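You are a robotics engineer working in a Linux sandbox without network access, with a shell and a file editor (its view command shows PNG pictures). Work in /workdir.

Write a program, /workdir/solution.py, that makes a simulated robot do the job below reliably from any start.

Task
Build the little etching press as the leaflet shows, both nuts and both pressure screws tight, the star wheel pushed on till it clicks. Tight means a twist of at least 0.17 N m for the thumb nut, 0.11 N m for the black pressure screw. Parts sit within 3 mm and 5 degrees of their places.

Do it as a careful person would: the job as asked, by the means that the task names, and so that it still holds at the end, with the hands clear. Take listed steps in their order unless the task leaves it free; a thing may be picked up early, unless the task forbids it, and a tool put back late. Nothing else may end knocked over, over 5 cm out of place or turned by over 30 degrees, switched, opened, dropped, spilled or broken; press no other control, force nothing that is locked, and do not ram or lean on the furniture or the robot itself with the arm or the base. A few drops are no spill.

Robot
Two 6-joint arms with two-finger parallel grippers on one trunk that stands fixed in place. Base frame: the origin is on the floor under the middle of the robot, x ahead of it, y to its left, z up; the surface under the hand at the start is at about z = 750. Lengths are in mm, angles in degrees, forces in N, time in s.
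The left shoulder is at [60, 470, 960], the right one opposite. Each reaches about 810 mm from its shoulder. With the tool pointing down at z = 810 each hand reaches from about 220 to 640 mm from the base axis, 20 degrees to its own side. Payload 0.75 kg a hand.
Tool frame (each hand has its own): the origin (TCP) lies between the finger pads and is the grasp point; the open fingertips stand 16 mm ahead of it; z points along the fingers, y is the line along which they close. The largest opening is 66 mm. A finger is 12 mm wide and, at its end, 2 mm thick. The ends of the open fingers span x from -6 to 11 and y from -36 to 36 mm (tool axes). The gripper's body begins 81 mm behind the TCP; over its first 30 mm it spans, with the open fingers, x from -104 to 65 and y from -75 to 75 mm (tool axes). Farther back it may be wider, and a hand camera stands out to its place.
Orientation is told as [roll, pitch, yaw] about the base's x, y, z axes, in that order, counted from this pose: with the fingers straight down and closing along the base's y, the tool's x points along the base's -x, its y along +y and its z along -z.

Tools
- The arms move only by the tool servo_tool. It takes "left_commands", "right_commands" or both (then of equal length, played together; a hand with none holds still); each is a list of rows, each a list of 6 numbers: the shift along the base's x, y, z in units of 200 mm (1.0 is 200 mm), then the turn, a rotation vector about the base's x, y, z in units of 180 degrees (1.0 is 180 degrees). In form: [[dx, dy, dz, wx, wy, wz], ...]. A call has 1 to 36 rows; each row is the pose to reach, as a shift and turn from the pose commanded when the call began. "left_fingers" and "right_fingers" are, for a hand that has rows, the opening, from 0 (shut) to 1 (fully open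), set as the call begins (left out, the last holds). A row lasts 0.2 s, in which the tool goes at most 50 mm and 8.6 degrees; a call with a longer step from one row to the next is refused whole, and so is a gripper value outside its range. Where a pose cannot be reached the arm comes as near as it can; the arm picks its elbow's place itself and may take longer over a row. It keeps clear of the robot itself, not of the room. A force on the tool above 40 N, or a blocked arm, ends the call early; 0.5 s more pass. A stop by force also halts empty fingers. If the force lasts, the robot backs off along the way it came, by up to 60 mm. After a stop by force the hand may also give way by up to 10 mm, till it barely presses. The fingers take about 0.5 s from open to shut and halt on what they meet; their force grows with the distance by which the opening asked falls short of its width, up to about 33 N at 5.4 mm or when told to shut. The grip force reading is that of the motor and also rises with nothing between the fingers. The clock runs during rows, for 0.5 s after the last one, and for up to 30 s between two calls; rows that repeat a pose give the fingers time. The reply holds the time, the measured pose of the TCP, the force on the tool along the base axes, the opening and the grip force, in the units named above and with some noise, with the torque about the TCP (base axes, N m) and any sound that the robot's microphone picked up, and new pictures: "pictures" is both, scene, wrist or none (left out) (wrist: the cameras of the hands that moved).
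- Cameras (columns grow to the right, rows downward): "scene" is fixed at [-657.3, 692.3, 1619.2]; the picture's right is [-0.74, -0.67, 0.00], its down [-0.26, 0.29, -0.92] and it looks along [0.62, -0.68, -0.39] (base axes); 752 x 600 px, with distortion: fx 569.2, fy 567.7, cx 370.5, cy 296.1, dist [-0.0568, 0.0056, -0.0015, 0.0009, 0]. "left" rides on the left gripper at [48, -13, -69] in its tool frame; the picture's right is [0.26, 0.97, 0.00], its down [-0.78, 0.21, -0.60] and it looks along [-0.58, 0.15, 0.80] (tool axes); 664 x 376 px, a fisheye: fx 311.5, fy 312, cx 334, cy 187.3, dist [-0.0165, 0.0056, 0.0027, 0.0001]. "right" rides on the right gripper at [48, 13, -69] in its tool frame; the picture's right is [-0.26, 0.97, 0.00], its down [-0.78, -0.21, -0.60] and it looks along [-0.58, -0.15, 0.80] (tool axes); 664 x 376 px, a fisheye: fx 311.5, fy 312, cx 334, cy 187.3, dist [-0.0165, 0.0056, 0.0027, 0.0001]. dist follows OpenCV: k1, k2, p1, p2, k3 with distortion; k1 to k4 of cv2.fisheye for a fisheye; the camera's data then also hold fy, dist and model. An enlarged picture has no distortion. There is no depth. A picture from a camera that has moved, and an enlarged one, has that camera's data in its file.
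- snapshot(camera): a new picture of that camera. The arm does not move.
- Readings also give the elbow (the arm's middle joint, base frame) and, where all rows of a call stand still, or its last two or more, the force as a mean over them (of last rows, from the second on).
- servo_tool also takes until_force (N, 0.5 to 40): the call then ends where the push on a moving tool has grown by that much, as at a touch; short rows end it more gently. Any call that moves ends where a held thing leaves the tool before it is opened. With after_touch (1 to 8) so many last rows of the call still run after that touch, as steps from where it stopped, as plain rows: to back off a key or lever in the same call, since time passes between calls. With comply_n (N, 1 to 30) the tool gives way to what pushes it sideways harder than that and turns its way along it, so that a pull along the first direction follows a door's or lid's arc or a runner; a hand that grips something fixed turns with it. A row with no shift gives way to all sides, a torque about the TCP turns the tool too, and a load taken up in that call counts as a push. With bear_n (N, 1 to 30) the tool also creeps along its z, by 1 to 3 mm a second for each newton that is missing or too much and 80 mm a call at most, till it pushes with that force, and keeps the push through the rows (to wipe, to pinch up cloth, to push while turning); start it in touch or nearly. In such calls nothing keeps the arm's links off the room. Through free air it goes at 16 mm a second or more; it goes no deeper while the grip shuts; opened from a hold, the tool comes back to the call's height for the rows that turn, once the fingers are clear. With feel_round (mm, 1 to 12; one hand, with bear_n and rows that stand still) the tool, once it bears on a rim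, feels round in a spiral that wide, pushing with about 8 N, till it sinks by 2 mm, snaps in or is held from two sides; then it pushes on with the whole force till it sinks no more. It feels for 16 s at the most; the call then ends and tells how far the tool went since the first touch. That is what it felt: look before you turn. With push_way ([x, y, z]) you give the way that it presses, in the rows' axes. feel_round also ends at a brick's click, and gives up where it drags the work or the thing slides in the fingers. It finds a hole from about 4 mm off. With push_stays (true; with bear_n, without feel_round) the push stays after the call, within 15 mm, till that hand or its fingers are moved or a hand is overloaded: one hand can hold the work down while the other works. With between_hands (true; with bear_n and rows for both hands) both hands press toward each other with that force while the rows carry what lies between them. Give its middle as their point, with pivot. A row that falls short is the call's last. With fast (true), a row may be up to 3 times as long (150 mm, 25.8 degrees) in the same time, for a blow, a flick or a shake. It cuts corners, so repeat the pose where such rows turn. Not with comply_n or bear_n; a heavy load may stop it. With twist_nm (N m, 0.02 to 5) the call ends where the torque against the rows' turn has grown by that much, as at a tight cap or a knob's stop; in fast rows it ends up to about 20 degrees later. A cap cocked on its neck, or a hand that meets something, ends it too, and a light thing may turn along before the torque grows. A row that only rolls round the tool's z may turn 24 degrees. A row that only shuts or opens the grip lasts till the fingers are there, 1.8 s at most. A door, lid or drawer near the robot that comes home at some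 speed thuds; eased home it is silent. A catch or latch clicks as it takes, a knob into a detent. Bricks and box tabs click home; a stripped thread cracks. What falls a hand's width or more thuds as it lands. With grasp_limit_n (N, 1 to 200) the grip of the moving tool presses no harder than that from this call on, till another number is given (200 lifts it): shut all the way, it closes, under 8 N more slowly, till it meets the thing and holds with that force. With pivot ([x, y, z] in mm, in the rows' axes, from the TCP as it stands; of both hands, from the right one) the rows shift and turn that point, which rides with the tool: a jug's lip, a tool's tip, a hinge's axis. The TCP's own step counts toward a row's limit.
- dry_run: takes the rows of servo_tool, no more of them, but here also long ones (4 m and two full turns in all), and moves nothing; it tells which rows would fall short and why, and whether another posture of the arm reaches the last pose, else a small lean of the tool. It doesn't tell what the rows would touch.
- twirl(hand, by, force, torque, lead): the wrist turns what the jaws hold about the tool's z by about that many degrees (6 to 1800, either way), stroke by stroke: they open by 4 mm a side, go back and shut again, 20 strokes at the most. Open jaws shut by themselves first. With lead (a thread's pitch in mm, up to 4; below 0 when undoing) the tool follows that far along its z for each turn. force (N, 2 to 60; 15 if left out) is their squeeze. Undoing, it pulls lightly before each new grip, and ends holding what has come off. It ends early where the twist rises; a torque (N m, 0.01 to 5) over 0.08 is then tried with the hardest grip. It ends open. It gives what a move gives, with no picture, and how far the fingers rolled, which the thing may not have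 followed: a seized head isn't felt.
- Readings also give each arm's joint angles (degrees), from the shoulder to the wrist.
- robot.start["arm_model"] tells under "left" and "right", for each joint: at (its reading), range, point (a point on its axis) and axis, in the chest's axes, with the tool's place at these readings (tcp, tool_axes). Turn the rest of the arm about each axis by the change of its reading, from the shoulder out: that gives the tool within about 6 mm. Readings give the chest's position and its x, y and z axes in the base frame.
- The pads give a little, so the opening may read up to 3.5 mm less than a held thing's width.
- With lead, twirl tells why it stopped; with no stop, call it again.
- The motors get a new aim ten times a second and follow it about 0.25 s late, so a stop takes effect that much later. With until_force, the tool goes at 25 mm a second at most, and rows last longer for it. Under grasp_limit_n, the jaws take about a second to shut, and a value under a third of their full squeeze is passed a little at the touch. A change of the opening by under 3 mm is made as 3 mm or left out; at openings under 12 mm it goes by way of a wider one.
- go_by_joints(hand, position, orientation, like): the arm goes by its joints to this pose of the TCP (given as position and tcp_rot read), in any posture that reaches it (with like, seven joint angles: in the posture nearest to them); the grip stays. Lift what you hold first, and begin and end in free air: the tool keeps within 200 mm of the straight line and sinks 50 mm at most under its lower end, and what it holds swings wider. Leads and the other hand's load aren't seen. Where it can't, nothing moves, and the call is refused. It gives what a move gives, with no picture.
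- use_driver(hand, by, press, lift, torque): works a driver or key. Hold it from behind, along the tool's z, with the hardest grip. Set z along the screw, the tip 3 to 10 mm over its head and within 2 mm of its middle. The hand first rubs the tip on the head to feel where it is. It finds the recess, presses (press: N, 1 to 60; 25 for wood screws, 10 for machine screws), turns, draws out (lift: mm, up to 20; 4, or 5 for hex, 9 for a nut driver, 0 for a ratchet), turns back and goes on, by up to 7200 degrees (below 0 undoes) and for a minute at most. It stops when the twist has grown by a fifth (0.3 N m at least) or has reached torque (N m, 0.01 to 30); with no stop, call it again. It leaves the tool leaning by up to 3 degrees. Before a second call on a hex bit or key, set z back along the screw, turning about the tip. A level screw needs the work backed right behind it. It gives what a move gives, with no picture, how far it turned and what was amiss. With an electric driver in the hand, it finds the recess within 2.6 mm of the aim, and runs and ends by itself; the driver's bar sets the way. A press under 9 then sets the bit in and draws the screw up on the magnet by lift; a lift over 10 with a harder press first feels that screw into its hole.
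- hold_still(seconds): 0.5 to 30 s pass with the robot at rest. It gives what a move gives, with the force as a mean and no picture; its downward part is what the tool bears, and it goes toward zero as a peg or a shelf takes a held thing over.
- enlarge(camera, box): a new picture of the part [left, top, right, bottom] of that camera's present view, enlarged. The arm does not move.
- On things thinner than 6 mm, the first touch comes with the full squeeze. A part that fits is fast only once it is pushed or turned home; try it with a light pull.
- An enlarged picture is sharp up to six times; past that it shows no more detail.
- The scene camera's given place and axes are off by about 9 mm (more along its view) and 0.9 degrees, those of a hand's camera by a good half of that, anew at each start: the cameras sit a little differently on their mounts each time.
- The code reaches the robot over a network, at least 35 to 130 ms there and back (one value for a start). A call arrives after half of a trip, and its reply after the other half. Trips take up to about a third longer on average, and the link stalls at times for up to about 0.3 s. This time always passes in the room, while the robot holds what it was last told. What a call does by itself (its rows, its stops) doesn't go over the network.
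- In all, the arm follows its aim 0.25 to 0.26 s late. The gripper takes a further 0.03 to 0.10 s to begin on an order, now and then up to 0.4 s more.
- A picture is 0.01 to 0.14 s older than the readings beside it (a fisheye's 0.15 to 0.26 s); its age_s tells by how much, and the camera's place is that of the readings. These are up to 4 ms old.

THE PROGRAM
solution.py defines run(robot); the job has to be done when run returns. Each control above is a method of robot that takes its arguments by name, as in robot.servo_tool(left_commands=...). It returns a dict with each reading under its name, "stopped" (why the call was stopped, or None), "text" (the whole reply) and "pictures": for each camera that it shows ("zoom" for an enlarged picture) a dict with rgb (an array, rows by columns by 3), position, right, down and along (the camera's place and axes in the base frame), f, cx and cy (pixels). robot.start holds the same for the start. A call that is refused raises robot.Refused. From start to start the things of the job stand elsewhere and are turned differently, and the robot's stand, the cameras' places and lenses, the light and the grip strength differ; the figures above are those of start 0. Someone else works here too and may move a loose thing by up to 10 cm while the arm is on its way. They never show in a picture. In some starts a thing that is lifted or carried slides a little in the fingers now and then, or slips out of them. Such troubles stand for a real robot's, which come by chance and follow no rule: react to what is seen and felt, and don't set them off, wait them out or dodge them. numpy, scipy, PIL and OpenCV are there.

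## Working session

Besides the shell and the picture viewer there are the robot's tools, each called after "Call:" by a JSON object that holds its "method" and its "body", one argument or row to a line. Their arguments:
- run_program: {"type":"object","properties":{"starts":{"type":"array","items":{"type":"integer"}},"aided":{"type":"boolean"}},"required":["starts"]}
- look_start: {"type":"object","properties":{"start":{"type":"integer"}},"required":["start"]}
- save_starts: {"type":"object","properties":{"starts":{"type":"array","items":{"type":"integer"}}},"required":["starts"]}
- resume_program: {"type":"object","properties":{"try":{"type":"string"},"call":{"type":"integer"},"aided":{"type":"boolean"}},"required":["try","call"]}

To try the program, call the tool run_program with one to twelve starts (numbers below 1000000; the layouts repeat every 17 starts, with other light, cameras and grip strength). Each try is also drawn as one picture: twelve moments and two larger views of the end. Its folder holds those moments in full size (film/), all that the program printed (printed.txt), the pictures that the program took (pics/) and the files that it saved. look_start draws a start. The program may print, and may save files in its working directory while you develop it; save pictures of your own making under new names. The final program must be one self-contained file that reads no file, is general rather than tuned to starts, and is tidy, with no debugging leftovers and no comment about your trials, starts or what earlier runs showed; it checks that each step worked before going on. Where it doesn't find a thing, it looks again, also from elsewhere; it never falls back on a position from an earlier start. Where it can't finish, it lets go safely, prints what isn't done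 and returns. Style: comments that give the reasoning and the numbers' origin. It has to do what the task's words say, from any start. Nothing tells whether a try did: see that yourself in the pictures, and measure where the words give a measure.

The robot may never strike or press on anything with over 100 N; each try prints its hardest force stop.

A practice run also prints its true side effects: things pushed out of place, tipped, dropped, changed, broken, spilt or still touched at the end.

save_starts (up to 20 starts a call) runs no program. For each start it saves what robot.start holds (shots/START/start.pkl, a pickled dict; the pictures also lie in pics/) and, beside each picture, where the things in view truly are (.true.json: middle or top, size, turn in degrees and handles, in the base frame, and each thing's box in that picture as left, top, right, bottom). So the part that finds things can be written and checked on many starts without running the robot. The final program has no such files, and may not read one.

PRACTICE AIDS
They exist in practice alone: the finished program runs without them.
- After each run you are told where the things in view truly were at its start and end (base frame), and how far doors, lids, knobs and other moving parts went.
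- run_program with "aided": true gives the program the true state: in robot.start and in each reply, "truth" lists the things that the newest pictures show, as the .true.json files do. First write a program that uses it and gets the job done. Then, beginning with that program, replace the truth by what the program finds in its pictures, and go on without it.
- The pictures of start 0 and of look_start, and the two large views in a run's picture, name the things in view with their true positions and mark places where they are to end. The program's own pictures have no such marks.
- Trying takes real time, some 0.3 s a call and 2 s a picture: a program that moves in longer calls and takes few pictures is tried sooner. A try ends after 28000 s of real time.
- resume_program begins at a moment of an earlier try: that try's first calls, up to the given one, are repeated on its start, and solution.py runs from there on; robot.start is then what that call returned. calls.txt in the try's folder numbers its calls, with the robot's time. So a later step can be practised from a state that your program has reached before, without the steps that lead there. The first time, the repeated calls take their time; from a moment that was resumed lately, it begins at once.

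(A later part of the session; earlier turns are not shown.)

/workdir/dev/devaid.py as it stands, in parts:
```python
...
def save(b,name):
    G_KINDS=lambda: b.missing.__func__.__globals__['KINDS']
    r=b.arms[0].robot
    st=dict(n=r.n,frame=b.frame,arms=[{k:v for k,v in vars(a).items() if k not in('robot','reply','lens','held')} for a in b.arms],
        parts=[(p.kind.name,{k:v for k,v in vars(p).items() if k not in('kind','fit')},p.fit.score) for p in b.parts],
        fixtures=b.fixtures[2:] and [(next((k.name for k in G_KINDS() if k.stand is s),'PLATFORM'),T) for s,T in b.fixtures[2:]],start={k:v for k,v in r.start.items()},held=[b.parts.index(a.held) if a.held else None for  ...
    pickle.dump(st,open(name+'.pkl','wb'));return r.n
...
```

```bash
cd /workdir; ls runs/050_start109 runs/050_start109/film | head -80; tail -60 runs/050_start109/notes.txt | cut -c1-200
```

```text
runs/050_start109:
calls.txt
film
film.png
fits.pkl
k001_locate.jpg
k002_locate.jpg
k003_inspect.jpg
k004_inspect.jpg
k005_inspect.jpg
k006_locate.jpg
k007_locate.jpg
k008_locate.jpg
k009_inspect.jpg
k010_inspect.jpg
k011_track.jpg
k012_inspect.jpg
k013_track.jpg
k014_locate.jpg
k015_locate.jpg
k016_locate.jpg
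k017_inspect.jpg
k018_inspect.jpg
k019_track.jpg
k020_inspect.jpg
k021_track.jpg
k022_locate.jpg
k023_locate.jpg
k024_locate.jpg
k025_inspect.jpg
k026_inspect.jpg
k027_track.jpg
k028_inspect.jpg
k029_track.jpg
k030_locate.jpg
k031_locate.jpg
k032_locate.jpg
k033_inspect.jpg
k034_inspect.jpg
k035_inspect.jpg
k036_locate.jpg
k037_locate.jpg
k038_locate.jpg
k039_inspect.jpg
k040_inspect.jpg
k041_track.jpg
k042_inspect.jpg
k043_track.jpg
k044_locate.jpg
k045_locate.jpg
k046_locate.jpg
k047_inspect.jpg
k048_inspect.jpg
k049_track.jpg
k050_inspect.jpg
k051_track.jpg
k052_locate.jpg
k053_locate.jpg
k054_locate.jpg
k055_inspect.jpg
k056_inspect.jpg
k057_track.jpg
k058_inspect.jpg
k059_track.jpg
k060_locate.jpg
k061_track.jpg
k062_locate.jpg
k063_track.jpg
k064_locate.jpg
k065_locate.jpg
k066_locate.jpg
k067_track.jpg
k068_locate.jpg
k069_locate.jpg
k070_locate.jpg
k071_inspect.jpg
k072_inspect.jpg
k073_track.jpg
k074_inspect.jpg
k075_track.jpg
223| identify [  11.38 -113.55    5.  ] [('star ', None), ('press', None)]
223| identify [  91.91 -619.19    5.  ] [('star ', None)]
223| identify [ 174.17 -222.15    5.  ] [('star ', None), ('press', None)]
224| identify [ -13.91 -604.77    5.  ] [('star ', None), ('press', None)]
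224| identify [-121.66 -636.35    5.  ] [('star ', None)]
225| identify [  18.08 -106.92    5.  ] [('star ', None), ('press', None)]
226| identify [-136.5     6.16    5.  ] [('star ', None), ('press', None)]
227| identify [-146.69   22.39    5.  ] [('star ', None), ('press', None)]
227| identify [-107.88  -92.46    5.  ] [('star ', None), ('press', None)]
228| identify [-136.24    2.84    5.  ] [('star ', None), ('press', None)]
231| identify [-138.25   12.55    5.  ] [('star ', None), ('press', None)]
232| identify [-140.45   11.07    5.  ] [('star ', None), ('press', None)]
233| identify [128.71 -95.56   5.  ] [('star ', None), ('press', None)]
234| identify [-132.59    4.97    5.  ] [('star ', None), ('press', None)]
236| identify [-132.01   15.34    5.  ] [('star ', None), ('press', None)]
236| identify [-42.09 -96.86   5.  ] [('star ', None), ('press', None)]
237| identify [-136.86   13.55    5.  ] [('star ', None), ('press', None)]
238| identify [-142.03   11.51    5.  ] [('star ', None), ('press', None)]
239| identify [-96.39  60.84   5.  ] [('star ', None), ('press', None)]
240| identify [-82.55  93.5    5.  ] [('star ', None), ('press', None)]
240| identify [-116.84  100.06    5.  ] [('star ', None), ('press', None)]
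241| identify [ -38.54 -600.37    5.  ] [('star ', None), ('press', None)]
242| identify [ -93.1  -601.35    5.  ] [('star ', None), ('press', None)]
242| identify [ -32.38 -602.63    5.  ] [('star ', None), ('press', None)]
242| identify [ -46.76 -610.52    5.  ] [('star ', None), ('press', None)]
243| identify [ -17.18 -110.99    5.  ] [('star ', None), ('press', None)]
243| identify [   9.89 -113.59    5.  ] [('star ', None), ('press', None)]
244| identify [-134.42 -629.52    5.  ] [('star ', None)]
246| identify [-138.09    7.32    5.  ] [('star ', None), ('press', None)]
246| identify [-161.38   23.24    5.  ] [('star ', None), ('press', None)]
247| identify [-72.04 -74.29   5.  ] [('star ', None), ('press', None)]
247| identify [-99.62 -83.93   5.  ] [('star ', None), ('press', None)]
249| identify [-140.89    3.63    5.  ] [('star ', None), ('press', None)]
250| identify [-125.84    2.61    5.  ] [('star ', None), ('press', None)]
253| identify [-139.49   10.9     5.  ] [('star ', None), ('press', None)]
254| identify [-136.78    6.44    5.  ] [('star ', None), ('press', None)]
255| identify [-157.55   25.17    5.  ] [('star ', None), ('press', None)]
255| identify [ 127.95 -114.89    5.  ] [('star ', None)]
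256| identify [-156.82   24.31    5.  ] [('star ', None), ('press', None)]
257| identify [-133.98    3.83    5.  ] [('star ', None), ('press', None)]
258| identify [  99.78 -104.94    5.  ] [('star ', None), ('press', None)]
259| identify [-35.86 -97.02   5.  ] [('star ', None), ('press', None)]
260| identify [-137.98   14.48    5.  ] [('star ', None), ('press', None)]
260| identify [105.63  93.75   5.  ] [('star ', None), ('press', None)]
261| identify [-142.97   11.2     5.  ] [('star ', None), ('press', None)]
262| identify [-98.66  80.42   5.  ] [('star ', None), ('press', None)]
263| identify [  -2.77 -101.94    5.  ] [('star ', None), ('press', None)]
264| identify [  14.33 -616.02    5.  ] [('star ', None), ('press', None)]
265| identify [ -74.14 -392.43    5.  ] [('star ', None), ('press', None)]
265| identify [  82.38 -611.7     5.  ] [('star ', None), ('press', None)]
265| identify [ 147.84 -605.67    5.  ] [('star ', None), ('press', None)]
265| identify [ 172.87 -221.16    5.  ] [('star ', None), ('press', None)]
266| identify [   1.03 -112.7     5.  ] [('star ', None), ('press', None)]
266| identify [ 100.91 -611.12    5.  ] [('star ', None), ('press', None)]
267| identify [  -0.89 -615.15    5.  ] [('star ', None), ('press', None)]
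268| identify [  16.66 -108.2     5.  ] [('star ', None), ('press', None)]
269| identify [-137.4     7.18    5.  ] [('star ', None), ('press', None)]
270| identify [-146.47   22.98    5.  ] [('star ', None), ('press', None)]
270| identify [-117.1  -101.78    5.  ] [('star ', None), ('press', None)]
271| identify [-136.76    4.37    5.  ] [('star ', None), ('press', None)]
```

```bash
cd /workdir; ls runs/050_start109/film; ls runs/050_start109/pics | tail -5; grep -n "SAVED" runs/050_start109/notes.txt | tail -3; grep -n "star" runs/050_start109/notes.txt | grep -v identify | cut -c1-220
```

```text
00_0s.png
01_75s.png
02_130s.png
03_262s.png
04_419s.png
05_717s.png
06_885s.png
07_1219s.png
08_1503s.png
09_2056s.png
10_2403s.png
11_2762s.png
983_zoom.png
990_zoom.json
990_zoom.png
996_zoom.json
996_zoom.png
971:173| SAVED look at bed and felt 15 975 t 1634.3 1326.0 MB 222
1150:191| SAVED far pressure screw 16 1166 t 1642.2 1995.2 MB 222
1307:207| SAVED near pressure screw 17 1333 t 2312.3 2038.8 MB 222
52:44|   adopt star wheel [  57.03 -246.07   13.21] 0.72 228 []
99:83| SAVED 0 173 [('long-shafted roller', [-70, -200, 16], 0.72), ('lower roller', [-71, 200, 18], 0.71), ('guide roller', [-75, 289, 10], 0.72), ('guide roller', [-75, 354, 10], 0.71), ('bed', [55, 278, 7], 0.92), ('f
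1308:207| plan star wheel [  57.03 -246.07   13.21] take [inf  0.] finish [24.67 24.61] direct [  inf 25.66] best [  inf 25.66]
1309:207| take right star wheel lean 44.9 t 2038.8
1311:208|   locate star wheel [0.28, 0.69, 0.69, 0.69, 0.69] 0.6 396 moved [ 2.23  1.97  0.41  0.03  0.17 -0.03] at [  59.31 -244.11   13.63] TRUE [  59 -244   13] yaw -90.0 tilt 0
1314:208|   locate star wheel [0.76, 0.76, 0.76, 0.76, 0.76] 0.61 382 moved [ 0.29 -0.3  -0.6  -0.24 -0.08  0.15] at [  59.57 -244.34   13.03] TRUE [  59 -244   13] yaw -90.0 tilt 0
1320:209|   inspect star wheel 3 0.69 254 slid [-0.61 -0.03 -0.25 -0.19 -0.02 -0.01] w 19.6 at [  58.76 -245.23   35.59] TRUE [  58 -245   36] yaw -90.0 tilt 1
```

View /workdir/runs/050_start109/film.png

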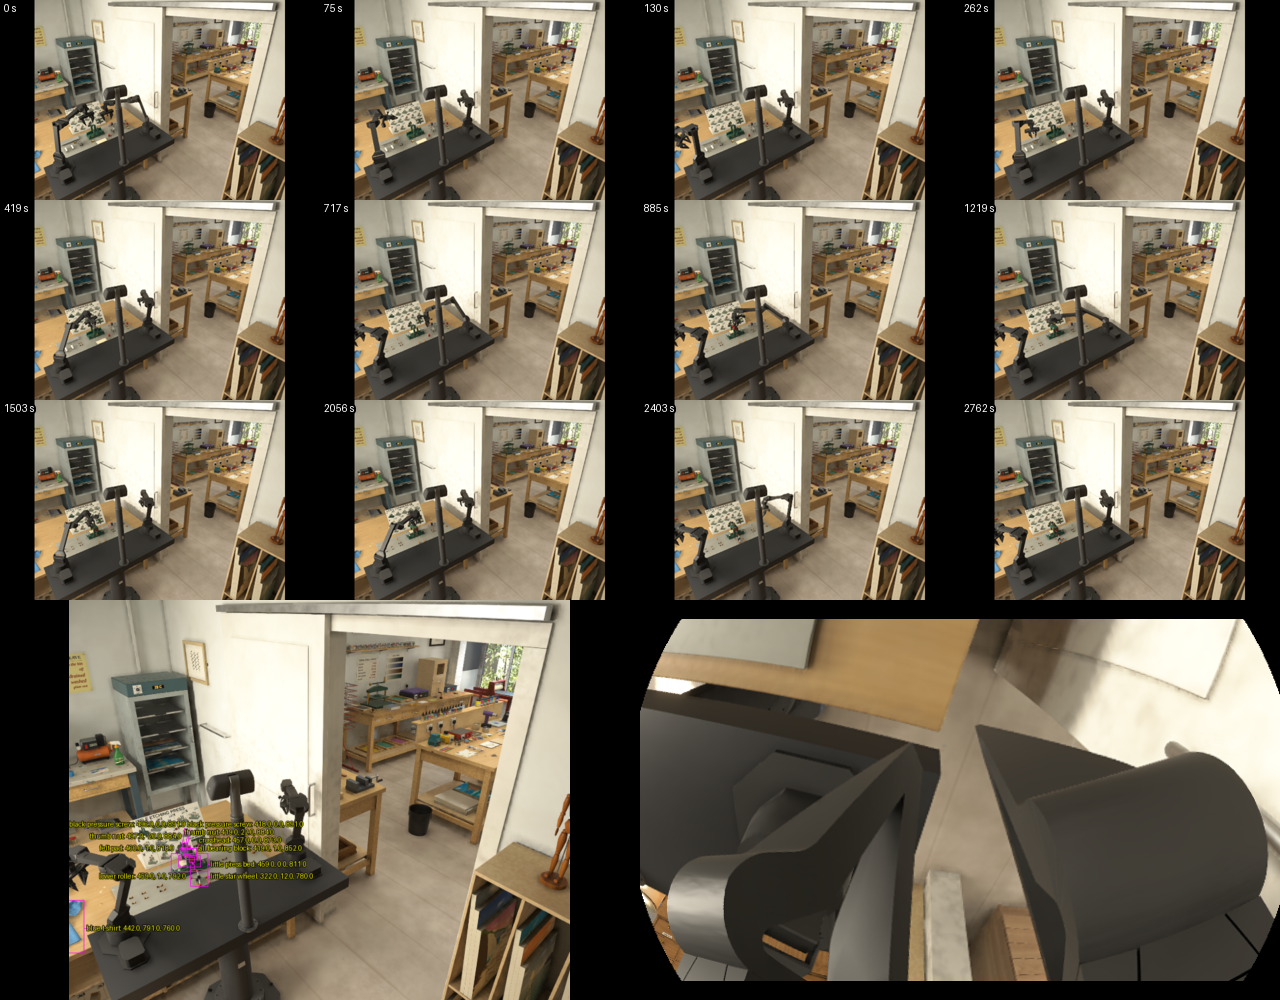

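```bash
cd /workdir; sed -n 1320,1345p runs/050_start109/notes.txt | cut -c1-200; ls runs/050_start109/pics | sort -n | tail -150 | grep png | tr '\n' ' '; tail -150 runs/050_start109/calls.txt | cut -c1-100 | head -20
```

```text
209|   inspect star wheel 3 0.69 254 slid [-0.61 -0.03 -0.25 -0.19 -0.02 -0.01] w 19.6 at [  58.76 -245.23   35.59] TRUE [  58 -245   36] yaw -90.0 tilt 1
209|      pic 285
209| put [25.1] True [-44.86   0.99  70.2 ] lean 46.68
209| TROUBLE the right arm was stopped: stopped in row 16 (right hand): the held thing left the tool; the commanded pose is now the measured one
210| identify [-129.2    8.3    5. ] [('star ', None), ('press', None)]
212| identify [-140.67   11.63    5.  ] [('star ', None), ('press', None)]
212| identify [122.58 -95.25   5.  ] [('star ', None), ('press', None)]
214| identify [-159.88   24.86    5.  ] [('star ', None), ('press', None)]
215| identify [-132.6     4.95    5.  ] [('star ', None), ('press', None)]
215| identify [105.44  -5.24   5.  ] [('star ', None), ('press', None)]
216| identify [-35.08 -97.47   5.  ] [('star ', None), ('press', None)]
217| identify [-138.33   13.93    5.  ] [('star ', None), ('press', None)]
218| identify [126.56 101.01   5.  ] [('star ', None), ('press', None)]
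219| identify [-141.99   11.07    5.  ] [('star ', None), ('press', None)]
220| identify [-87.88  73.22   5.  ] [('star ', None), ('press', None)]
221| identify [ -24.3  -105.44    5.  ] [('star ', None), ('press', None)]
221| identify [  39.71 -612.96    5.  ] [('star ', None), ('press', None)]
222| identify [  69.31 -606.82    5.  ] [('star ', None), ('press', None)]
222| identify [ 111.22 -601.41    5.  ] [('star ', None), ('press', None)]
222| identify [ 176.76 -216.88    5.  ] [('star ', None), ('press', None)]
223| identify [  11.38 -113.55    5.  ] [('star ', None), ('press', None)]
223| identify [  91.91 -619.19    5.  ] [('star ', None)]
223| identify [ 174.17 -222.15    5.  ] [('star ', None), ('press', None)]
224| identify [ -13.91 -604.77    5.  ] [('star ', None), ('press', None)]
224| identify [-121.66 -636.35    5.  ] [('star ', None)]
225| identify [  18.08 -106.92    5.  ] [('star ', None), ('press', None)]
1639_zoom.png 1640_zoom.png 1641_zoom.png 1642_zoom.png 1645_left.png 1648_left.png 1651_left.png 1652_zoom.png 1653_zoom.png 1656_left.png 1659_left.png 1662_left.png 1665_left.png 1668_left.png 1671_left.png 1674_left.png 1677_left.png 1680_left.png 1685_right.png 1686_zoom.png 1691_left.png 1692_zoom.png 1693_zoom.png 1694_zoom.png 1697_left.png 1698_zoom.png 1699_zoom.png 1700_zoom.png 1705_right.png 1708_right.png 1709_zoom.png 1710_zoom.png 1711_zoom.png 1714_right.png 1715_zoom.png 1716_zoom.png 1720_right.png 1723_right.png 1726_right.png 1727_zoom.png 1730_right.png 1733_right.png 1734_zoom.png 1737_right.png 1738_zoom.png 1739_zoom.png 1742_right.png 1743_zoom.png 1744_zoom.png 1745_zoom.png 1748_right.png 1749_zoom.png 1752_right.png 1753_zoom.png 1756_right.png 1759_right.png 1762_right.png 1763_zoom.png 1768_left.png 1769_zoom.png 1770_zoom.png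 1771_zoom.png 1774_left.png 1775_zoom.png 1778_left.png 1781_left.png 1784_left.png 1787_left.png 1790_left.png 1793_left.png 1796_left.png 1799_left.png 1802_left.png 1805_left.png 1809_left.png 1587 2600.9 s servo_tool
1588 2601.0 s snapshot
1589 2601.2 s dry_run
1590 2604.2 s servo_tool
1591 2604.2 s snapshot
1592 2604.4 s dry_run
1593 2607.0 s servo_tool
1594 2607.0 s snapshot
1595 2607.2 s dry_run
1596 2610.6 s servo_tool
1597 2610.6 s snapshot
1598 2610.8 s dry_run
1599 2613.4 s servo_tool
1600 2613.4 s snapshot
1601 2613.7 s dry_run
1602 2616.2 s servo_tool
1603 2616.3 s snapshot
1604 2616.5 s dry_run
1605 2619.1 s servo_tool
1606 2619.1 s snapshot
```

```bash
cd /workdir; python -c "
from PIL import Image
import glob,re
fs=sorted(glob.glob('runs/050_start109/pics/*_zoom.png'),key=lambda f:int(re.findall(r'(\d+)_zoom',f)[0]))
fs=[f for f in fs if int(re.findall(r'(\d+)_zoom',f)[0])>1345][:12]
print(fs)
W=Image.new('RGB',(4*320,3*320))
for i,f in enumerate(fs): W.paste(Image.open(f).convert('RGB').resize((320,320)),(i%4*320,i//4*320))
W.save('/tmp/a.png')"; cat src/20_pictures.py
```

```text
['runs/050_start109/pics/1350_zoom.png', 'runs/050_start109/pics/1352_zoom.png', 'runs/050_start109/pics/1358_zoom.png', 'runs/050_start109/pics/1364_zoom.png', 'runs/050_start109/pics/1372_zoom.png', 'runs/050_start109/pics/1379_zoom.png', 'runs/050_start109/pics/1387_zoom.png', 'runs/050_start109/pics/1393_zoom.png', 'runs/050_start109/pics/1395_zoom.png', 'runs/050_start109/pics/1402_zoom.png', 'runs/050_start109/pics/1414_zoom.png', 'runs/050_start109/pics/1431_zoom.png']


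# ---------------------------------------------------------------------------------------------
# Pictures, and fitting a model's edges to them.
# ---------------------------------------------------------------------------------------------
class Picture:
    """A hand camera's picture. Whoever takes it adds q (the joints) and camera (its pose)."""

    def __init__(self, data):
        self.rgb = np.asarray(data['rgb'])
        self.size = np.array(self.rgb.shape[1::-1])
        self.f = np.array([data['f'], data.get('fy', data['f'])])
        self.centre = np.array([data['cx'], data['cy']]) - .5       # pixel middles lie at halves
        self.bend = np.r_[data['dist'][3::-1], 1] if data.get('model') == 'fisheye' else None
        U, _, Vt = np.linalg.svd(np.c_[data['right'], data['down'], data['along']])
        self.told = pose(data['position'], U @ Vt)
        self.q = self.camera = self.fingers = None
        self.cast, self.kept = np.ones(3), {}

    def project(self, P):
        """Pixels of points given in the camera's axes."""
        if self.bend is None:
            return self.centre + self.f * P[..., :2] / np.maximum(P[..., 2:], 1e-3)
        r = np.maximum(length(P[..., :2]), 1e-9)
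        a = np.minimum(np.arctan2(r, P[..., 2]), 1.5)
        return self.centre + self.f * P[..., :2] * (a * np.polyval(self.bend, a * a) / r)[..., None]

    def rays(self, uv):
        m = (np.asarray(uv, float) - self.centre) / self.f
        if self.bend is None:
            return unit(np.concatenate([m, np.ones_like(m[..., :1])], -1))
        a = d = np.maximum(length(m), 1e-9)[..., None]
        for _ in range(6):
            a = d / np.polyval(self.bend, a * a)
        return np.concatenate([m / d * np.sin(a), np.cos(a)], -1)

    def pixels(self, P):
        return self.project(at(inv(self.camera), P))

    def on_plane(self, uv, z):
        """Where the pixels' rays meet the level z."""
        eye, rays = self.camera[:3, 3], self.rays(uv) @ self.camera[:3, :3].T
        return eye + rays * ((z - eye[2]) / np.minimum(rays[..., 2], -.05))[..., None]

    def shows(self, uv, margin=4):
        """Which pixels lie in the picture and are not behind the hand's own fingers."""
        inside = (uv > margin).all(-1) & (uv < self.size - 1 - margin).all(-1)
        if self.fingers is None:
            return inside
        return inside & ~self.sample(self.fingers, uv)

    def sample(self, layer, uv):
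        u, v = np.moveaxis(np.clip(uv + .5, 0, self.size - 1).astype(int), -1, 0)
        return layer[v, u]

    def blurred(self, scale):
        if scale not in self.kept:
            self.kept[scale] = cv2.GaussianBlur(self.rgb.astype(np.float32), (0, 0), .6 * scale)
        return self.kept[scale]

    def colour(self, name):
        """A mask of the pixels of that colour, with the camera's cast taken out. The table has hue 33
        at saturation 0.4, the bushes 30 at 0.45, brass 41 to 45 at 0.65."""
        if name not in self.kept:
            hue, saturation, value = cv2.split(cv2.cvtColor(self.blurred(1) / np.float32(255 * self.cast),
                                                            cv2.COLOR_RGB2HSV))
            bright = np.percentile(value[::4, ::4], 80)
            lit = value > .12 * bright
            mask = {'green': lambda: (abs(hue - 150) < 40) & (saturation > .2) & lit,
                    'red': lambda: (abs(hue - 182) > 164) & (saturation > .45) & lit,
                    'brass': lambda: (abs(hue - 49) < 13) & (saturation > .5) & lit,
                    'wood': lambda: (abs(hue - 28) < 9) & (saturation > .33) & lit,
                    'black': lambda: (value < .45 * bright) & ((saturation < .3) | ~lit),
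                    'pale': lambda: saturation < .3}[name]()
            self.kept[name] = mask if self.fingers is None else mask & ~self.fingers
        return self.kept[name]

    def edge_maps(self, scale):
        """For eight directions, how clear an edge of that direction lies within a pixel; the picture
        is shrunk by scale. Edges across the direction count against it, so that clutter scores low."""
        if ('edges', scale) not in self.kept:
            small = cv2.resize(self.rgb, None, fx=1 / scale, fy=1 / scale, interpolation=cv2.INTER_AREA)
            small = cv2.GaussianBlur(small.astype(np.float32), (0, 0), .6)
            gx, gy = (cv2.Sobel(small, -1, *order, scale=1 / 8) for order in ((1, 0), (0, 1)))
            xx, yy, xy = (gx * gx).sum(2), (gy * gy).sum(2), (gx * gy).sum(2)
            contrast = (xx + yy) / (small.mean(2) + 25) ** 2
            strength = contrast / (contrast + .05 ** 2)
            twice = np.arctan2(2 * xy, xx - yy)
            if self.fingers is not None:
                strength *= cv2.resize(self.fingers.astype(np.uint8), small.shape[1::-1]) == 0
            maps = np.array([cv2.dilate(strength * np.maximum(np.cos(twice - k * np.pi / 4), 0) ** 3,
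                                        np.ones((3, 3))) for k in range(8)])
            self.kept['edges', scale] = (maps - .3 * np.roll(maps, 4, 0)).astype(np.float16)
        return self.kept['edges', scale]

    def edges_across(self, uv, normal, reach):
        """Where the picture has edges along each normal within reach pixels, and how clear (0 to 1)."""
        scale = max(1, int(reach / 8))
        n = int(np.ceil(reach / scale)) + 3
        d, along = np.arange(-n, n + 1) * scale, normal[:, ::-1] * [1, -1]
        profile = 0
        for t in (-3, -1.5, 0, 1.5, 3):
            m = (uv[:, None] + t * scale ** .5 * along[:, None] + d[:, None] * normal[:, None]).astype(np.float32)
            profile += cv2.remap(self.blurred(scale), m[..., 0], m[..., 1], cv2.INTER_LINEAR,
                                 borderMode=cv2.BORDER_REPLICATE) / 5
        slope = length(gaussian_filter1d(profile, .8, axis=1, order=1))
        a, b, c = slope[:, 2:-4], slope[:, 3:-3], slope[:, 4:-2]
        peak = (b > a) & (b >= c)
        where = d[3:-3] + scale * np.where(peak, .5 * (a - c) / np.minimum(a - 2 * b + c, -1e-9), 0)
        contrast = (b / (profile[:, 3:-3].mean(2) + 25)) ** 2
        return where, np.where(peak, contrast / (contrast + .03 ** 2), 0)


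NUDGES = step(np.eye(6) * .01)


def seen_edges(shape, T, picture, blockers=()):
    """The model's edge points that the picture should show, their pixels and the edges' normals there."""
    Tc = inv(picture.camera) @ T
    P, D = shape.edges(inv(Tc)[:3, 3])
    uv = picture.project(at(Tc, P))
    along = picture.project(at(Tc, P + D)) - uv
    seen = picture.shows(uv) & (length(along) > .25 * picture.f[0] / length(at(Tc, P)))
    for other, place in blockers:
        if seen.any():
            seen[seen] = ~other.hides(at(inv(place) @ T, P[seen]), at(inv(place), picture.camera[:3, 3]))
    return P[seen], uv[seen], unit(along[seen])[:, ::-1] * [1, -1]


class Fit:
    """The pose T near the given one at which the model's edges lie on those of the picture.

    doubt holds the standard deviations of the expected pose (shift of its middle, turn), along `axes`.
    The search begins `span` mm to both sides of each edge and narrows to 3 pixels. score is the mean
    clearness of the edges found within about a pixel: over 0.5 for the right thing, about 0.3 for
    anything else. evidence also counts their length, to choose between models; weakest is the score
    of the side that shows least."""

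    def __init__(self, shape, T, picture, doubt, span, blockers=(), expected=None, axes=SAME):
        self.T, self.score, self.count, self.evidence, self.weakest = T, 0, 0, 0, 0
        self.points, self.scores = np.zeros((0, 3)), np.zeros(0)
        expected = T if expected is None else expected
        R = (inv(axes) @ expected)[:3, :3]
        A = np.block([[R, R @ np.cross(np.eye(3), np.radians(shape.middle)).T], [0 * R, R]]) / np.c_[doubt]
        self.weight = prior = A.T @ A
        per_mm = picture.f[0] / length(at(T, shape.middle) - picture.camera[:3, 3])
        near = np.hypot(1.2, shape.rough * per_mm)
        widest = np.clip(span * per_mm / near, 3.3, 40)
        for reach in near * np.geomspace(widest, 2.5, int(np.log(widest / 2.5) / .4) + 2):
            P, uv, normal = seen_edges(shape, self.T, picture, blockers)
            if not len(P):
                return
            J = ((picture.project(at(inv(picture.camera) @ self.T @ NUDGES, P)) - uv) * normal).sum(2).T / .01
            where, clear = picture.edges_across(uv, normal, reach)
            off, x, i = as_step(inv(expected) @ self.T), np.zeros(6), np.arange(len(J))
            for spread in reach * np.array([.7, .6, .5, .42, .35, .3, .3]):
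                pull = clear * np.exp(-.5 * ((where - (J @ x)[:, None]) / spread) ** 2)
                best = pull.argmax(1)
                weighted = J.T * pull[i, best] / (2 * spread) ** 2
                self.weight = prior + weighted @ J
                x = np.linalg.solve(self.weight, weighted @ where[i, best] - prior @ off)
            self.T = self.T @ step(x)
        scores = (clear * np.exp(-.5 * ((where - (J @ x)[:, None]) / near) ** 2)).max(1)
        self.points, self.scores, self.score, self.count = P, scores, scores.mean(), len(J)
        self.evidence = (self.score - .3) * self.count * shape.pitch
        out = normal * np.sign(((uv - uv.mean(0)) * normal).sum(1))[:, None]
        sides = circle(0, 1, 12)[0][:, :2] @ out.T > .87
        self.weakest = min((scores[side].mean() for side in sides if side.mean() > .06), default=0)

    def beyond(self, direction, distance, least):
        """The score of the edges that lie farther along that direction of the model, where the picture
        should show at least so many of their points."""
        scores = self.scores[self.points @ direction > distance]
        return scores.sum() / max(len(scores), least)


def polish(shape, fit, picture, doubt, blockers=(), expected=None, axes=SAME):
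    """Bevels give a part parallel edges a millimetre apart, and a fit may catch on the wrong ones. So it
    is shaken, most along the line of sight, and begun anew until that no longer helps."""
    random, idle, middle = np.random.default_rng(0), 0, pose(shape.middle)
    while idle < (3 if fit.score > .8 else 12):
        shake = random.normal(size=7)
        sight = unit(at(fit.T, shape.middle) - picture.camera[:3, 3])
        T = pose(2 * shake[6] * sight) @ fit.T @ middle @ step(shake[:6] * np.repeat([.7, 45 / shape.radius], 3)) @ inv(middle)
        other = Fit(shape, T, picture, doubt, 2 + idle % 2, blockers, expected, axes)
        idle = 0 if other.score > fit.score + .01 else idle + 1
        fit = max(fit, other, key=lambda fit: fit.score)
    return fit


def tipped(shape, fit, picture, blockers):
    """Seen end on, a nut that is tipped by 25 degrees still fits upright at about 0.6, where its true
    pose scores 0.8. So it is tried tipped every way, about its middle and about the face that shows."""
    doubt, eye = [4, 4, 4, 8, 8, 8], at(inv(fit.T), picture.camera[:3, 3])
    pivots = shape.middle, shape.middle * (1 + np.sign(eye[2] - shape.middle[2]))
    starts = [fit.T @ pose(pivot) @ turn(at(turn(Z, heading), X), tilt) @ pose(-pivot)
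              for pivot in pivots for heading in range(0, 360, 45) for tilt in (15, 30, 45)]
    fits = sorted((Fit(shape, T, picture, doubt, 2.3, blockers) for T in starts), key=lambda other: -other.score)
    best = max((polish(shape, other, picture, doubt, blockers, other.T) for other in fits[:2]), key=lambda other: other.score)
    return best if best.score > max(.7, fit.score + .06) else fit


def end_score(shape, fit):
    """How clearly the fit of a plate has found one of its two ends."""
    return max(fit.beyond(way, shape.corners[:, 1].max() - 1, 20) for way in (Y, -Y))


def lengthwise(shape, fit, picture, blockers):
    """The long edges of a plate fit wherever it is along them. This seeks the place where an end fits too."""
    fits = [Fit(shape, fit.T @ pose(y * Y), picture, [3, 10, 2, 1, 1, 1], 3, blockers) for y in range(-48, 49, 4)]
    return max([fit] + [other for other in fits if end_score(shape, other) > .6], key=lambda other: other.evidence)


def slide(shape, poses, picture, within):
    """Slides the sketch of each pose over the picture by up to `within` mm. Gives the best scores and
    the poses, shifted on their level to where they score so, best first."""
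    Tc = inv(picture.camera) @ poses
    middle = at(Tc, shape.middle)
    per_mm = picture.f[0] / np.median(length(middle))
    scale = max(1, int(round(shape.radius * per_mm / 24)))
    maps = picture.edge_maps(scale)
    P, D = map(np.array, zip(*[shape.sketch(eye) for eye in inv(Tc)[:, :3, 3]]))
    uv = picture.project(at(Tc, P))
    along = picture.project(at(Tc, P + D)) - uv
    direction = np.round(np.arctan2(-along[..., 0], along[..., 1]) * 8 / np.pi).astype(int) % 8
    n = int(within * per_mm / scale / 2) + 1
    shifts = 2 * (np.indices((2 * n + 1, 2 * n + 1)).reshape(2, -1).T - n)
    spots = np.round((uv + .5) / scale - .5).astype(np.int32)
    scores, best = [], []
    for k, (u, v) in zip(direction, np.swapaxes(spots, 1, 2)):
        score = maps[k, np.clip(v + shifts[:, 1:], 0, maps.shape[1] - 1),
                     np.clip(u + shifts[:, :1], 0, maps.shape[2] - 1)].mean(1, dtype=np.float32)
        scores.append(score.max())
        best.append(shifts[score.argmax()])
    middles, order = at(poses, shape.middle), np.argsort(scores)[::-1]
    found = picture.on_plane(picture.project(middle) + scale * np.array(best), middles[:, 2])
    return np.array(scores)[order], (pose(found - middles) @ poses)[order]
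```

View /tmp/a.png

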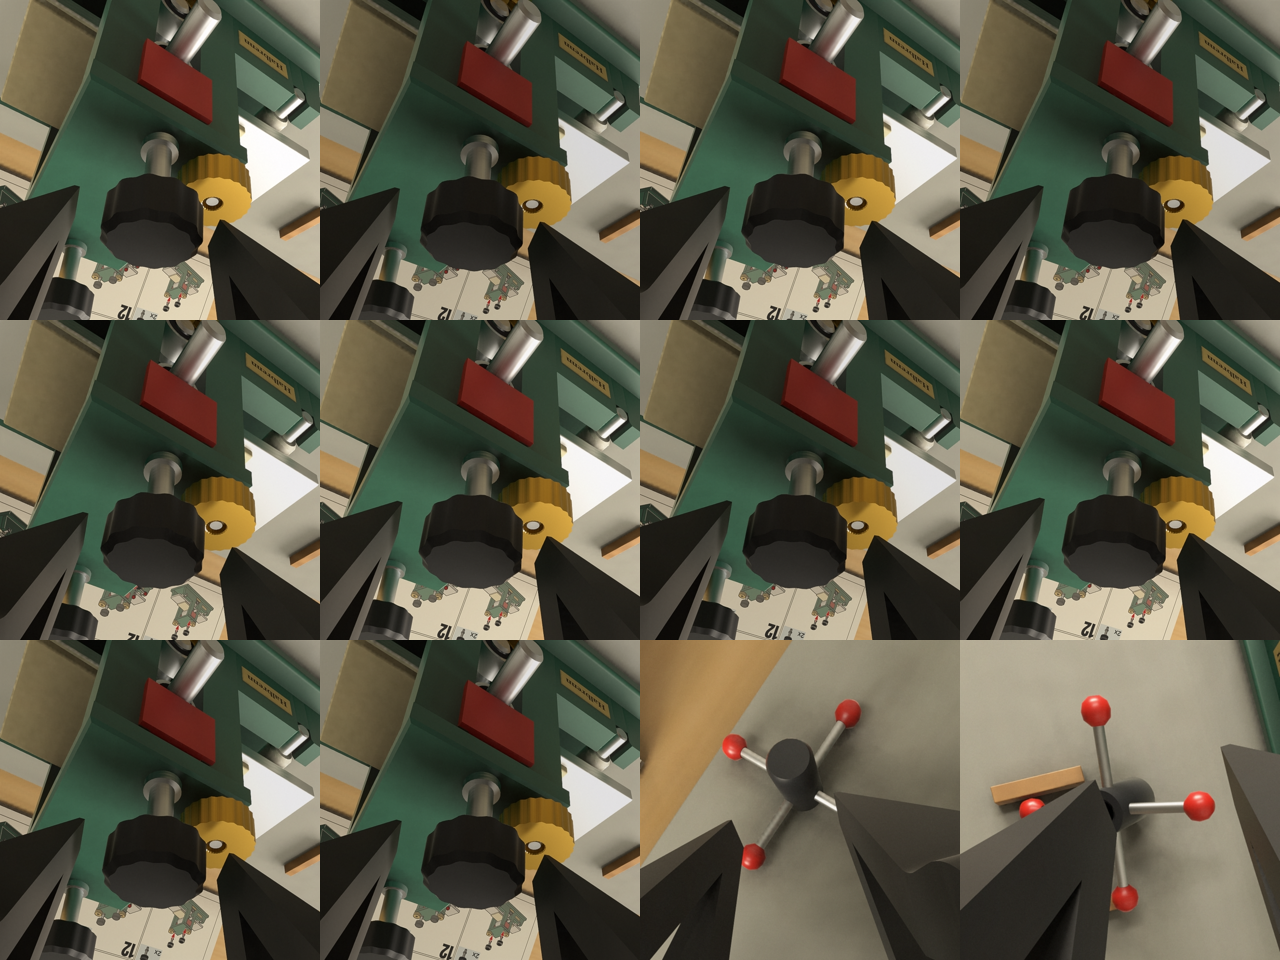

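```bash
cd /workdir; python -c "
from PIL import Image
import glob,re
fs=sorted(glob.glob('runs/050_start109/pics/*_zoom.png'),key=lambda f:int(re.findall(r'(\d+)_zoom',f)[0]))
fs=[f for f in fs if int(re.findall(r'(\d+)_zoom',f)[0])>1431][:12]
print(fs)
W=Image.new('RGB',(4*320,3*320))
for i,f in enumerate(fs): W.paste(Image.open(f).convert('RGB').resize((320,320)),(i%4*320,i//4*320))
W.save('/tmp/a.png')"; cat src/50_site.py; sed -n 250,275p src/60_search.py
```

```text
['runs/050_start109/pics/1437_zoom.png', 'runs/050_start109/pics/1438_zoom.png', 'runs/050_start109/pics/1442_zoom.png', 'runs/050_start109/pics/1443_zoom.png', 'runs/050_start109/pics/1444_zoom.png', 'runs/050_start109/pics/1453_zoom.png', 'runs/050_start109/pics/1454_zoom.png', 'runs/050_start109/pics/1455_zoom.png', 'runs/050_start109/pics/1459_zoom.png', 'runs/050_start109/pics/1460_zoom.png', 'runs/050_start109/pics/1474_zoom.png', 'runs/050_start109/pics/1478_zoom.png']


# ---------------------------------------------------------------------------------------------
# What stands where, and paths that keep clear of it.
# ---------------------------------------------------------------------------------------------
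class Site:
    """A map of the greatest height at each millimetre: all obstacles count as solid down to the table."""
    CORNER, SIZE = np.array([-500, -850]), np.array([900, 1700])

    def __init__(self, solids):
        self.heights = np.full(self.SIZE, TABLE_TOP, np.float32)
        x0, x1, y0, y1 = BOARD - np.repeat(self.CORNER, 2)
        self.heights[x0:x1, y0:y1] = BOARD_TOP
        self.widened = {}
        for shape, T in solids:
            for body, planes in zip(shape.bodies, np.split(shape.planes, shape.first[1:])):
                self.add(at(T, body), planes @ inv(T))

    def add(self, corners, planes):
        lo = np.clip(np.floor(corners[:, :2].min(0) - self.CORNER), 0, self.SIZE - 1).astype(int)
        hi = np.clip(np.ceil(corners[:, :2].max(0) - self.CORNER) + 1, 1, self.SIZE).astype(int)
        x, y = np.ogrid[lo[0]:hi[0], lo[1]:hi[1]]
        top, bottom = corners[:, 2].max(), corners[:, 2].min()
        for a, b, c, d in planes:
            room = .3 - (a * (x + self.CORNER[0]) + b * (y + self.CORNER[1]) + d)
            if c > -1e-3:
                top = np.minimum(top, room / max(c, 1e-3))
            else:
                bottom = np.maximum(bottom, room / c)
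        patch = self.heights[lo[0]:hi[0], lo[1]:hi[1]]
        np.maximum(patch, np.where(top >= bottom, top, TABLE_TOP), out=patch)

    def over(self, P, margin):
        """How high the points are over the highest thing within margin mm of them."""
        if margin not in self.widened:
            self.widened[margin] = cv2.dilate(self.heights, np.ones((2 * margin + 1,) * 2)).astype(np.float16)
        i = np.clip(P[..., 0] + (.5 - self.CORNER[0]), 0, self.SIZE[0] - 1).astype(np.int32)
        j = np.clip(P[..., 1] + (.5 - self.CORNER[1]), 0, self.SIZE[1] - 1).astype(np.int32)
        return P[..., 2] - self.widened[margin][i, j]

    def room(self, arm, tools, opening, carried=None, wide=False, least=0):
        """By how much each tool pose could sink before the hand comes too near to something: within a
        millimetre at the fingertips for careful moves; quick ones stray by up to a centimetre. Below
        `least` the answer is not worked out fully."""
        tips, roots = both_fingers(TIP_SKIN, opening), both_fingers(ROOT_SKIN, opening)
        groups = [(arm.skin, 6, 3), (tips, 1, 0), (roots, 4, 2)] + [(carried, 1, 0)] * (carried is not None)
        room = np.full(len(tools), np.inf)
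        for some in (slice(0, None, 13), slice(None)):
            for points, margin, height in groups:
                left = np.flatnonzero(room > least)
                for i in np.array_split(left, len(left) // 300 + 1):
                    P = at(tools[i], points[some])
                    over = self.over(P, margin + 10 * wide) - height - 12 * wide
                    if wide:        # also over the tallest loose part, wherever someone may have put it
                        over = np.minimum(over, P[..., 2] - 44)
                    room[i] = np.minimum(room[i], over.min(1))
        return room

    def leeway(self, arm, q, wide, least=0):
        """The room in each posture, for the hand with its present opening and load."""
        carried = arm.held and at(arm.held.grip, arm.held.kind.shape.P[::3])
        return self.room(arm, arm.tool(q), arm.opening, carried, wide, least)

    def clears(self, arm, q, wide):
        return self.leeway(arm, q, wide) > 0


def strain(q):
    """A cost that keeps postures away from the joints' ends, the stretched elbow and the straight wrist,
    and the wrist off the chest, which it meets within 130 mm of the shoulders' line."""
    near = np.maximum(0, 1 - np.minimum(q - LOWEST, HIGHEST - q) / [10, 9, 10, 25, 18, 25])
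    wrist = UPPER_ARM * np.exp(1j * np.radians(q[..., 1])) + FOREARM * np.exp(1j * np.radians(q[..., 1] + q[..., 2]))
    cramped = (wrist.imag * np.cos(np.radians(q[..., 0])) < 130) & (wrist.real < 120)
    return np.where(reachable(q), (2 * near ** 2).sum(-1) + 8 * cramped, np.inf)


def effort(a, b):
    """About the seconds that a move between two postures takes."""
    return (np.abs(a - b) / [25, 25, 35, 40, 40, 40]).max(-1)


def ways_up(arm, site, q):
    """Chains of postures from q to where the hand has room all round, each with its cost. They go
    straight up and then tip the upper arm back, which lifts the hand even at full stretch."""
    line = np.vstack([q, arm.joints(pose(np.outer(np.arange(10, 131, 10), Z)) @ arm.tool(q))])
    smooth = 1 + np.cumprod(reachable(line[1:]) & (abs(np.diff(line, axis=0)).max(1) < 20)).sum()
    lifts, ways = np.array([0, 2, 4, 7, 10, 14, 19, 26]), []
    for n in {1, min(4, smooth), smooth}:
        bend = line[n - 1]
        tops = np.maximum(bend - np.outer(lifts, np.eye(6)[1]), np.minimum(LOWEST, bend))
        free = site.clears(arm, tops, True)
        if free.any():
            room = site.leeway(arm, between(bend, tops[free][0], .5), False, -np.inf)
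            if room.min() >= min(0, room[0]):
                ways += [(n + lift, np.vstack([line[:n], top])) for lift, top in zip(lifts[free], tops[free])]
    return ways


def ways_out(arm, site):
    """The ways up from where the hand is. If there are none, as when it has come to rest just inside a
    margin, it first takes the least step that opens one."""
    here = arm.tool()
    steps = [pose(mm * way) @ here for mm in (5, 12, 25) for way in (-here[:3, 2], Z, -np.sign(here[1, 3]) * Y, -X)]
    for q in [arm.q, *arm.joints(np.array(steps))]:
        ways = ways_up(arm, site, q) if abs(q - arm.q).max() < 25 else []
        if ways:
            return [(cost, np.vstack([arm.q, chain])) for cost, chain in ways]
    return []


def find_way(arm, site, goal):
    """Rows from here to the goal: slowly up, quickly across, slowly down."""
    downs = ways_up(arm, site, goal)
    pairs = [(i + j, up, down) for i, up in ways_out(arm, site) for j, down in downs]
    pairs.sort(key=lambda pair: pair[0])
    for i in np.unique(np.geomspace(1, len(pairs), 70).round().astype(int)) if pairs else ():      # low ones first
        _, up, down = pairs[i - 1]
        if site.clears(arm, between(up[-1], down[-1], 1.2), True).all():
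            legs = (up, 24), (np.array([up[-1], down[-1]]), 42), (down[::-1], 20)
            return np.vstack([paced(chain, pace) for chain, pace in legs if np.ptp(chain, axis=0).any()] + [goal])
    return None


def travel(arm, site, goal, then=()):
    """A move through free air. False where there is no way, or where the robot itself is in it or in
    that of the postures that are to follow."""
    if arm.adrift() and site.clears(arm, arm.q[None], True)[0]:
        arm.anchor()
    path = find_way(arm, site, goal)
    if path is None:
        note('no way', arm.q, goal)  # DEV
        return False
    trial = arm.rows(arm.aims(np.array([*path[::-1][::len(path) // 33 + 1][::-1], *then]))[0])
    text = arm.robot.dry_run(**{arm.name + '_commands': trial})['text']
    if 'every row' not in text:
        note('dry run refuses', arm.q, goal, len(trial), text)  # DEV
        return False
    arm.bias = arm.bias * .5
    if arm.adrift():
        note('adrift', arm.anchored, inverse(inv(arm.shoulder) @ arm.aim) - arm.holding_up(arm.q))  # DEV
        n = site.clears(arm, np.vstack([arm.q, path[:-1]]), True).argmax()      # the first row in free air
        if n:
            arm.follow(path[:n], learn=0)
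        arm.anchor()
        path = path[n:]
    arm.follow(path, rest=4)
    return True


def views(arm, site, target, distances, lowest=45, count=500):
    """Postures that show the target between the open fingers, from at least `lowest` degrees up."""
    random = np.random.default_rng(int(arm.reply['t'] * 10))
    spin, roll = random.uniform(-180, 180, (2, count))
    slant = np.degrees(np.arccos(random.uniform(np.sin(np.radians(lowest)), 1, count)))
    # The fingers take up the picture's lower half, so the target is put 8 degrees above its middle.
    cameras = pose(target) @ turn(Z, spin) @ turn(Y, 180 - slant) @ turn(Z, roll) \
        @ pose(-random.uniform(*distances, count)[:, None] * Z) @ turn(X, -8)
    q = arm.joints(cameras @ inv(arm.mount()))
    q = q[strain(q) < 1]
    return q[site.clears(arm, q, True)]


def travel_to_best(arm, site, postures, costs):
    costs = costs + effort(postures, arm.q) + strain(postures)
    return any(np.isfinite(costs[i]) and travel(arm, site, postures[i]) for i in np.argsort(costs)[:8])


def park(arm, site):
    """Draws the hand up and back, as far out to its own side as there is room."""
    side, outward = np.sign(arm.shoulder[1, 3]), np.array([25, 10, -5, -20, -35]).repeat(2)
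    q = np.array([[side * a, -15, 110, 0, 80, arm.q[5] * (k % 2)] for k, a in enumerate(outward)])
    costs = np.where(site.clears(arm, q, True) & site.clears(arm, q + side * np.eye(6)[0] * 2, True), -outward, np.inf)
    if effort(q[costs == costs.min()], arm.q).min() > .3:
        travel_to_best(arm, site, q, costs)
        q = q[at(arm.tool(q), np.vstack([arm.skin, FINGERTIP]))[..., 2].min(1) > 140]
        if travel_to_best(arm, site, q, angle(arm.camera(q)[:, :3, 2], -Z) / 8):
            self.scan(arm, arm.snapshot(), kinds)

    def nearest_arm(self, spot):
        return min(self.arms, key=lambda arm: length(spot - arm.told_foot[:3, 3]))

    def survey(self):
        """Each hand looks over its side of the table; while something is missing, also between those
        looks and farther out."""
        for k, y in enumerate(range(480, -481, -160)):
            for x in (-180, 50)[::(-1) ** k]:
                self.look_over(self.nearest_arm(np.array([x, y, 0])), np.array([x, y, 0.]), KINDS)
        self.search(lambda: [k for k in self.missing() if k is not BUSH], self.arms[1].tool()[:3, 3])
        self.parts = [p for k in KINDS for n, p in enumerate(self.of(k)) if n < k.count or p.fit.score > k.sure + .1]

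    def search(self, wanted, near):
        """Looks from ever new places, beginning near that point, until no kind is wanted any more."""
        spots = np.array(grid([-200, -70, 60, 200], range(-560, 561, 160), [0.]))
        spots = list(np.vstack([near * [1, 1, 0], spots[on_table(spots)]]))
        while wanted() and spots:
            near = spots.pop(np.argmin(length(np.array(spots) - near)))
            self.look_over(self.nearest_arm(near), near, wanted())

    def lose(self, part):
        if not part.seated and part in self.parts:
```

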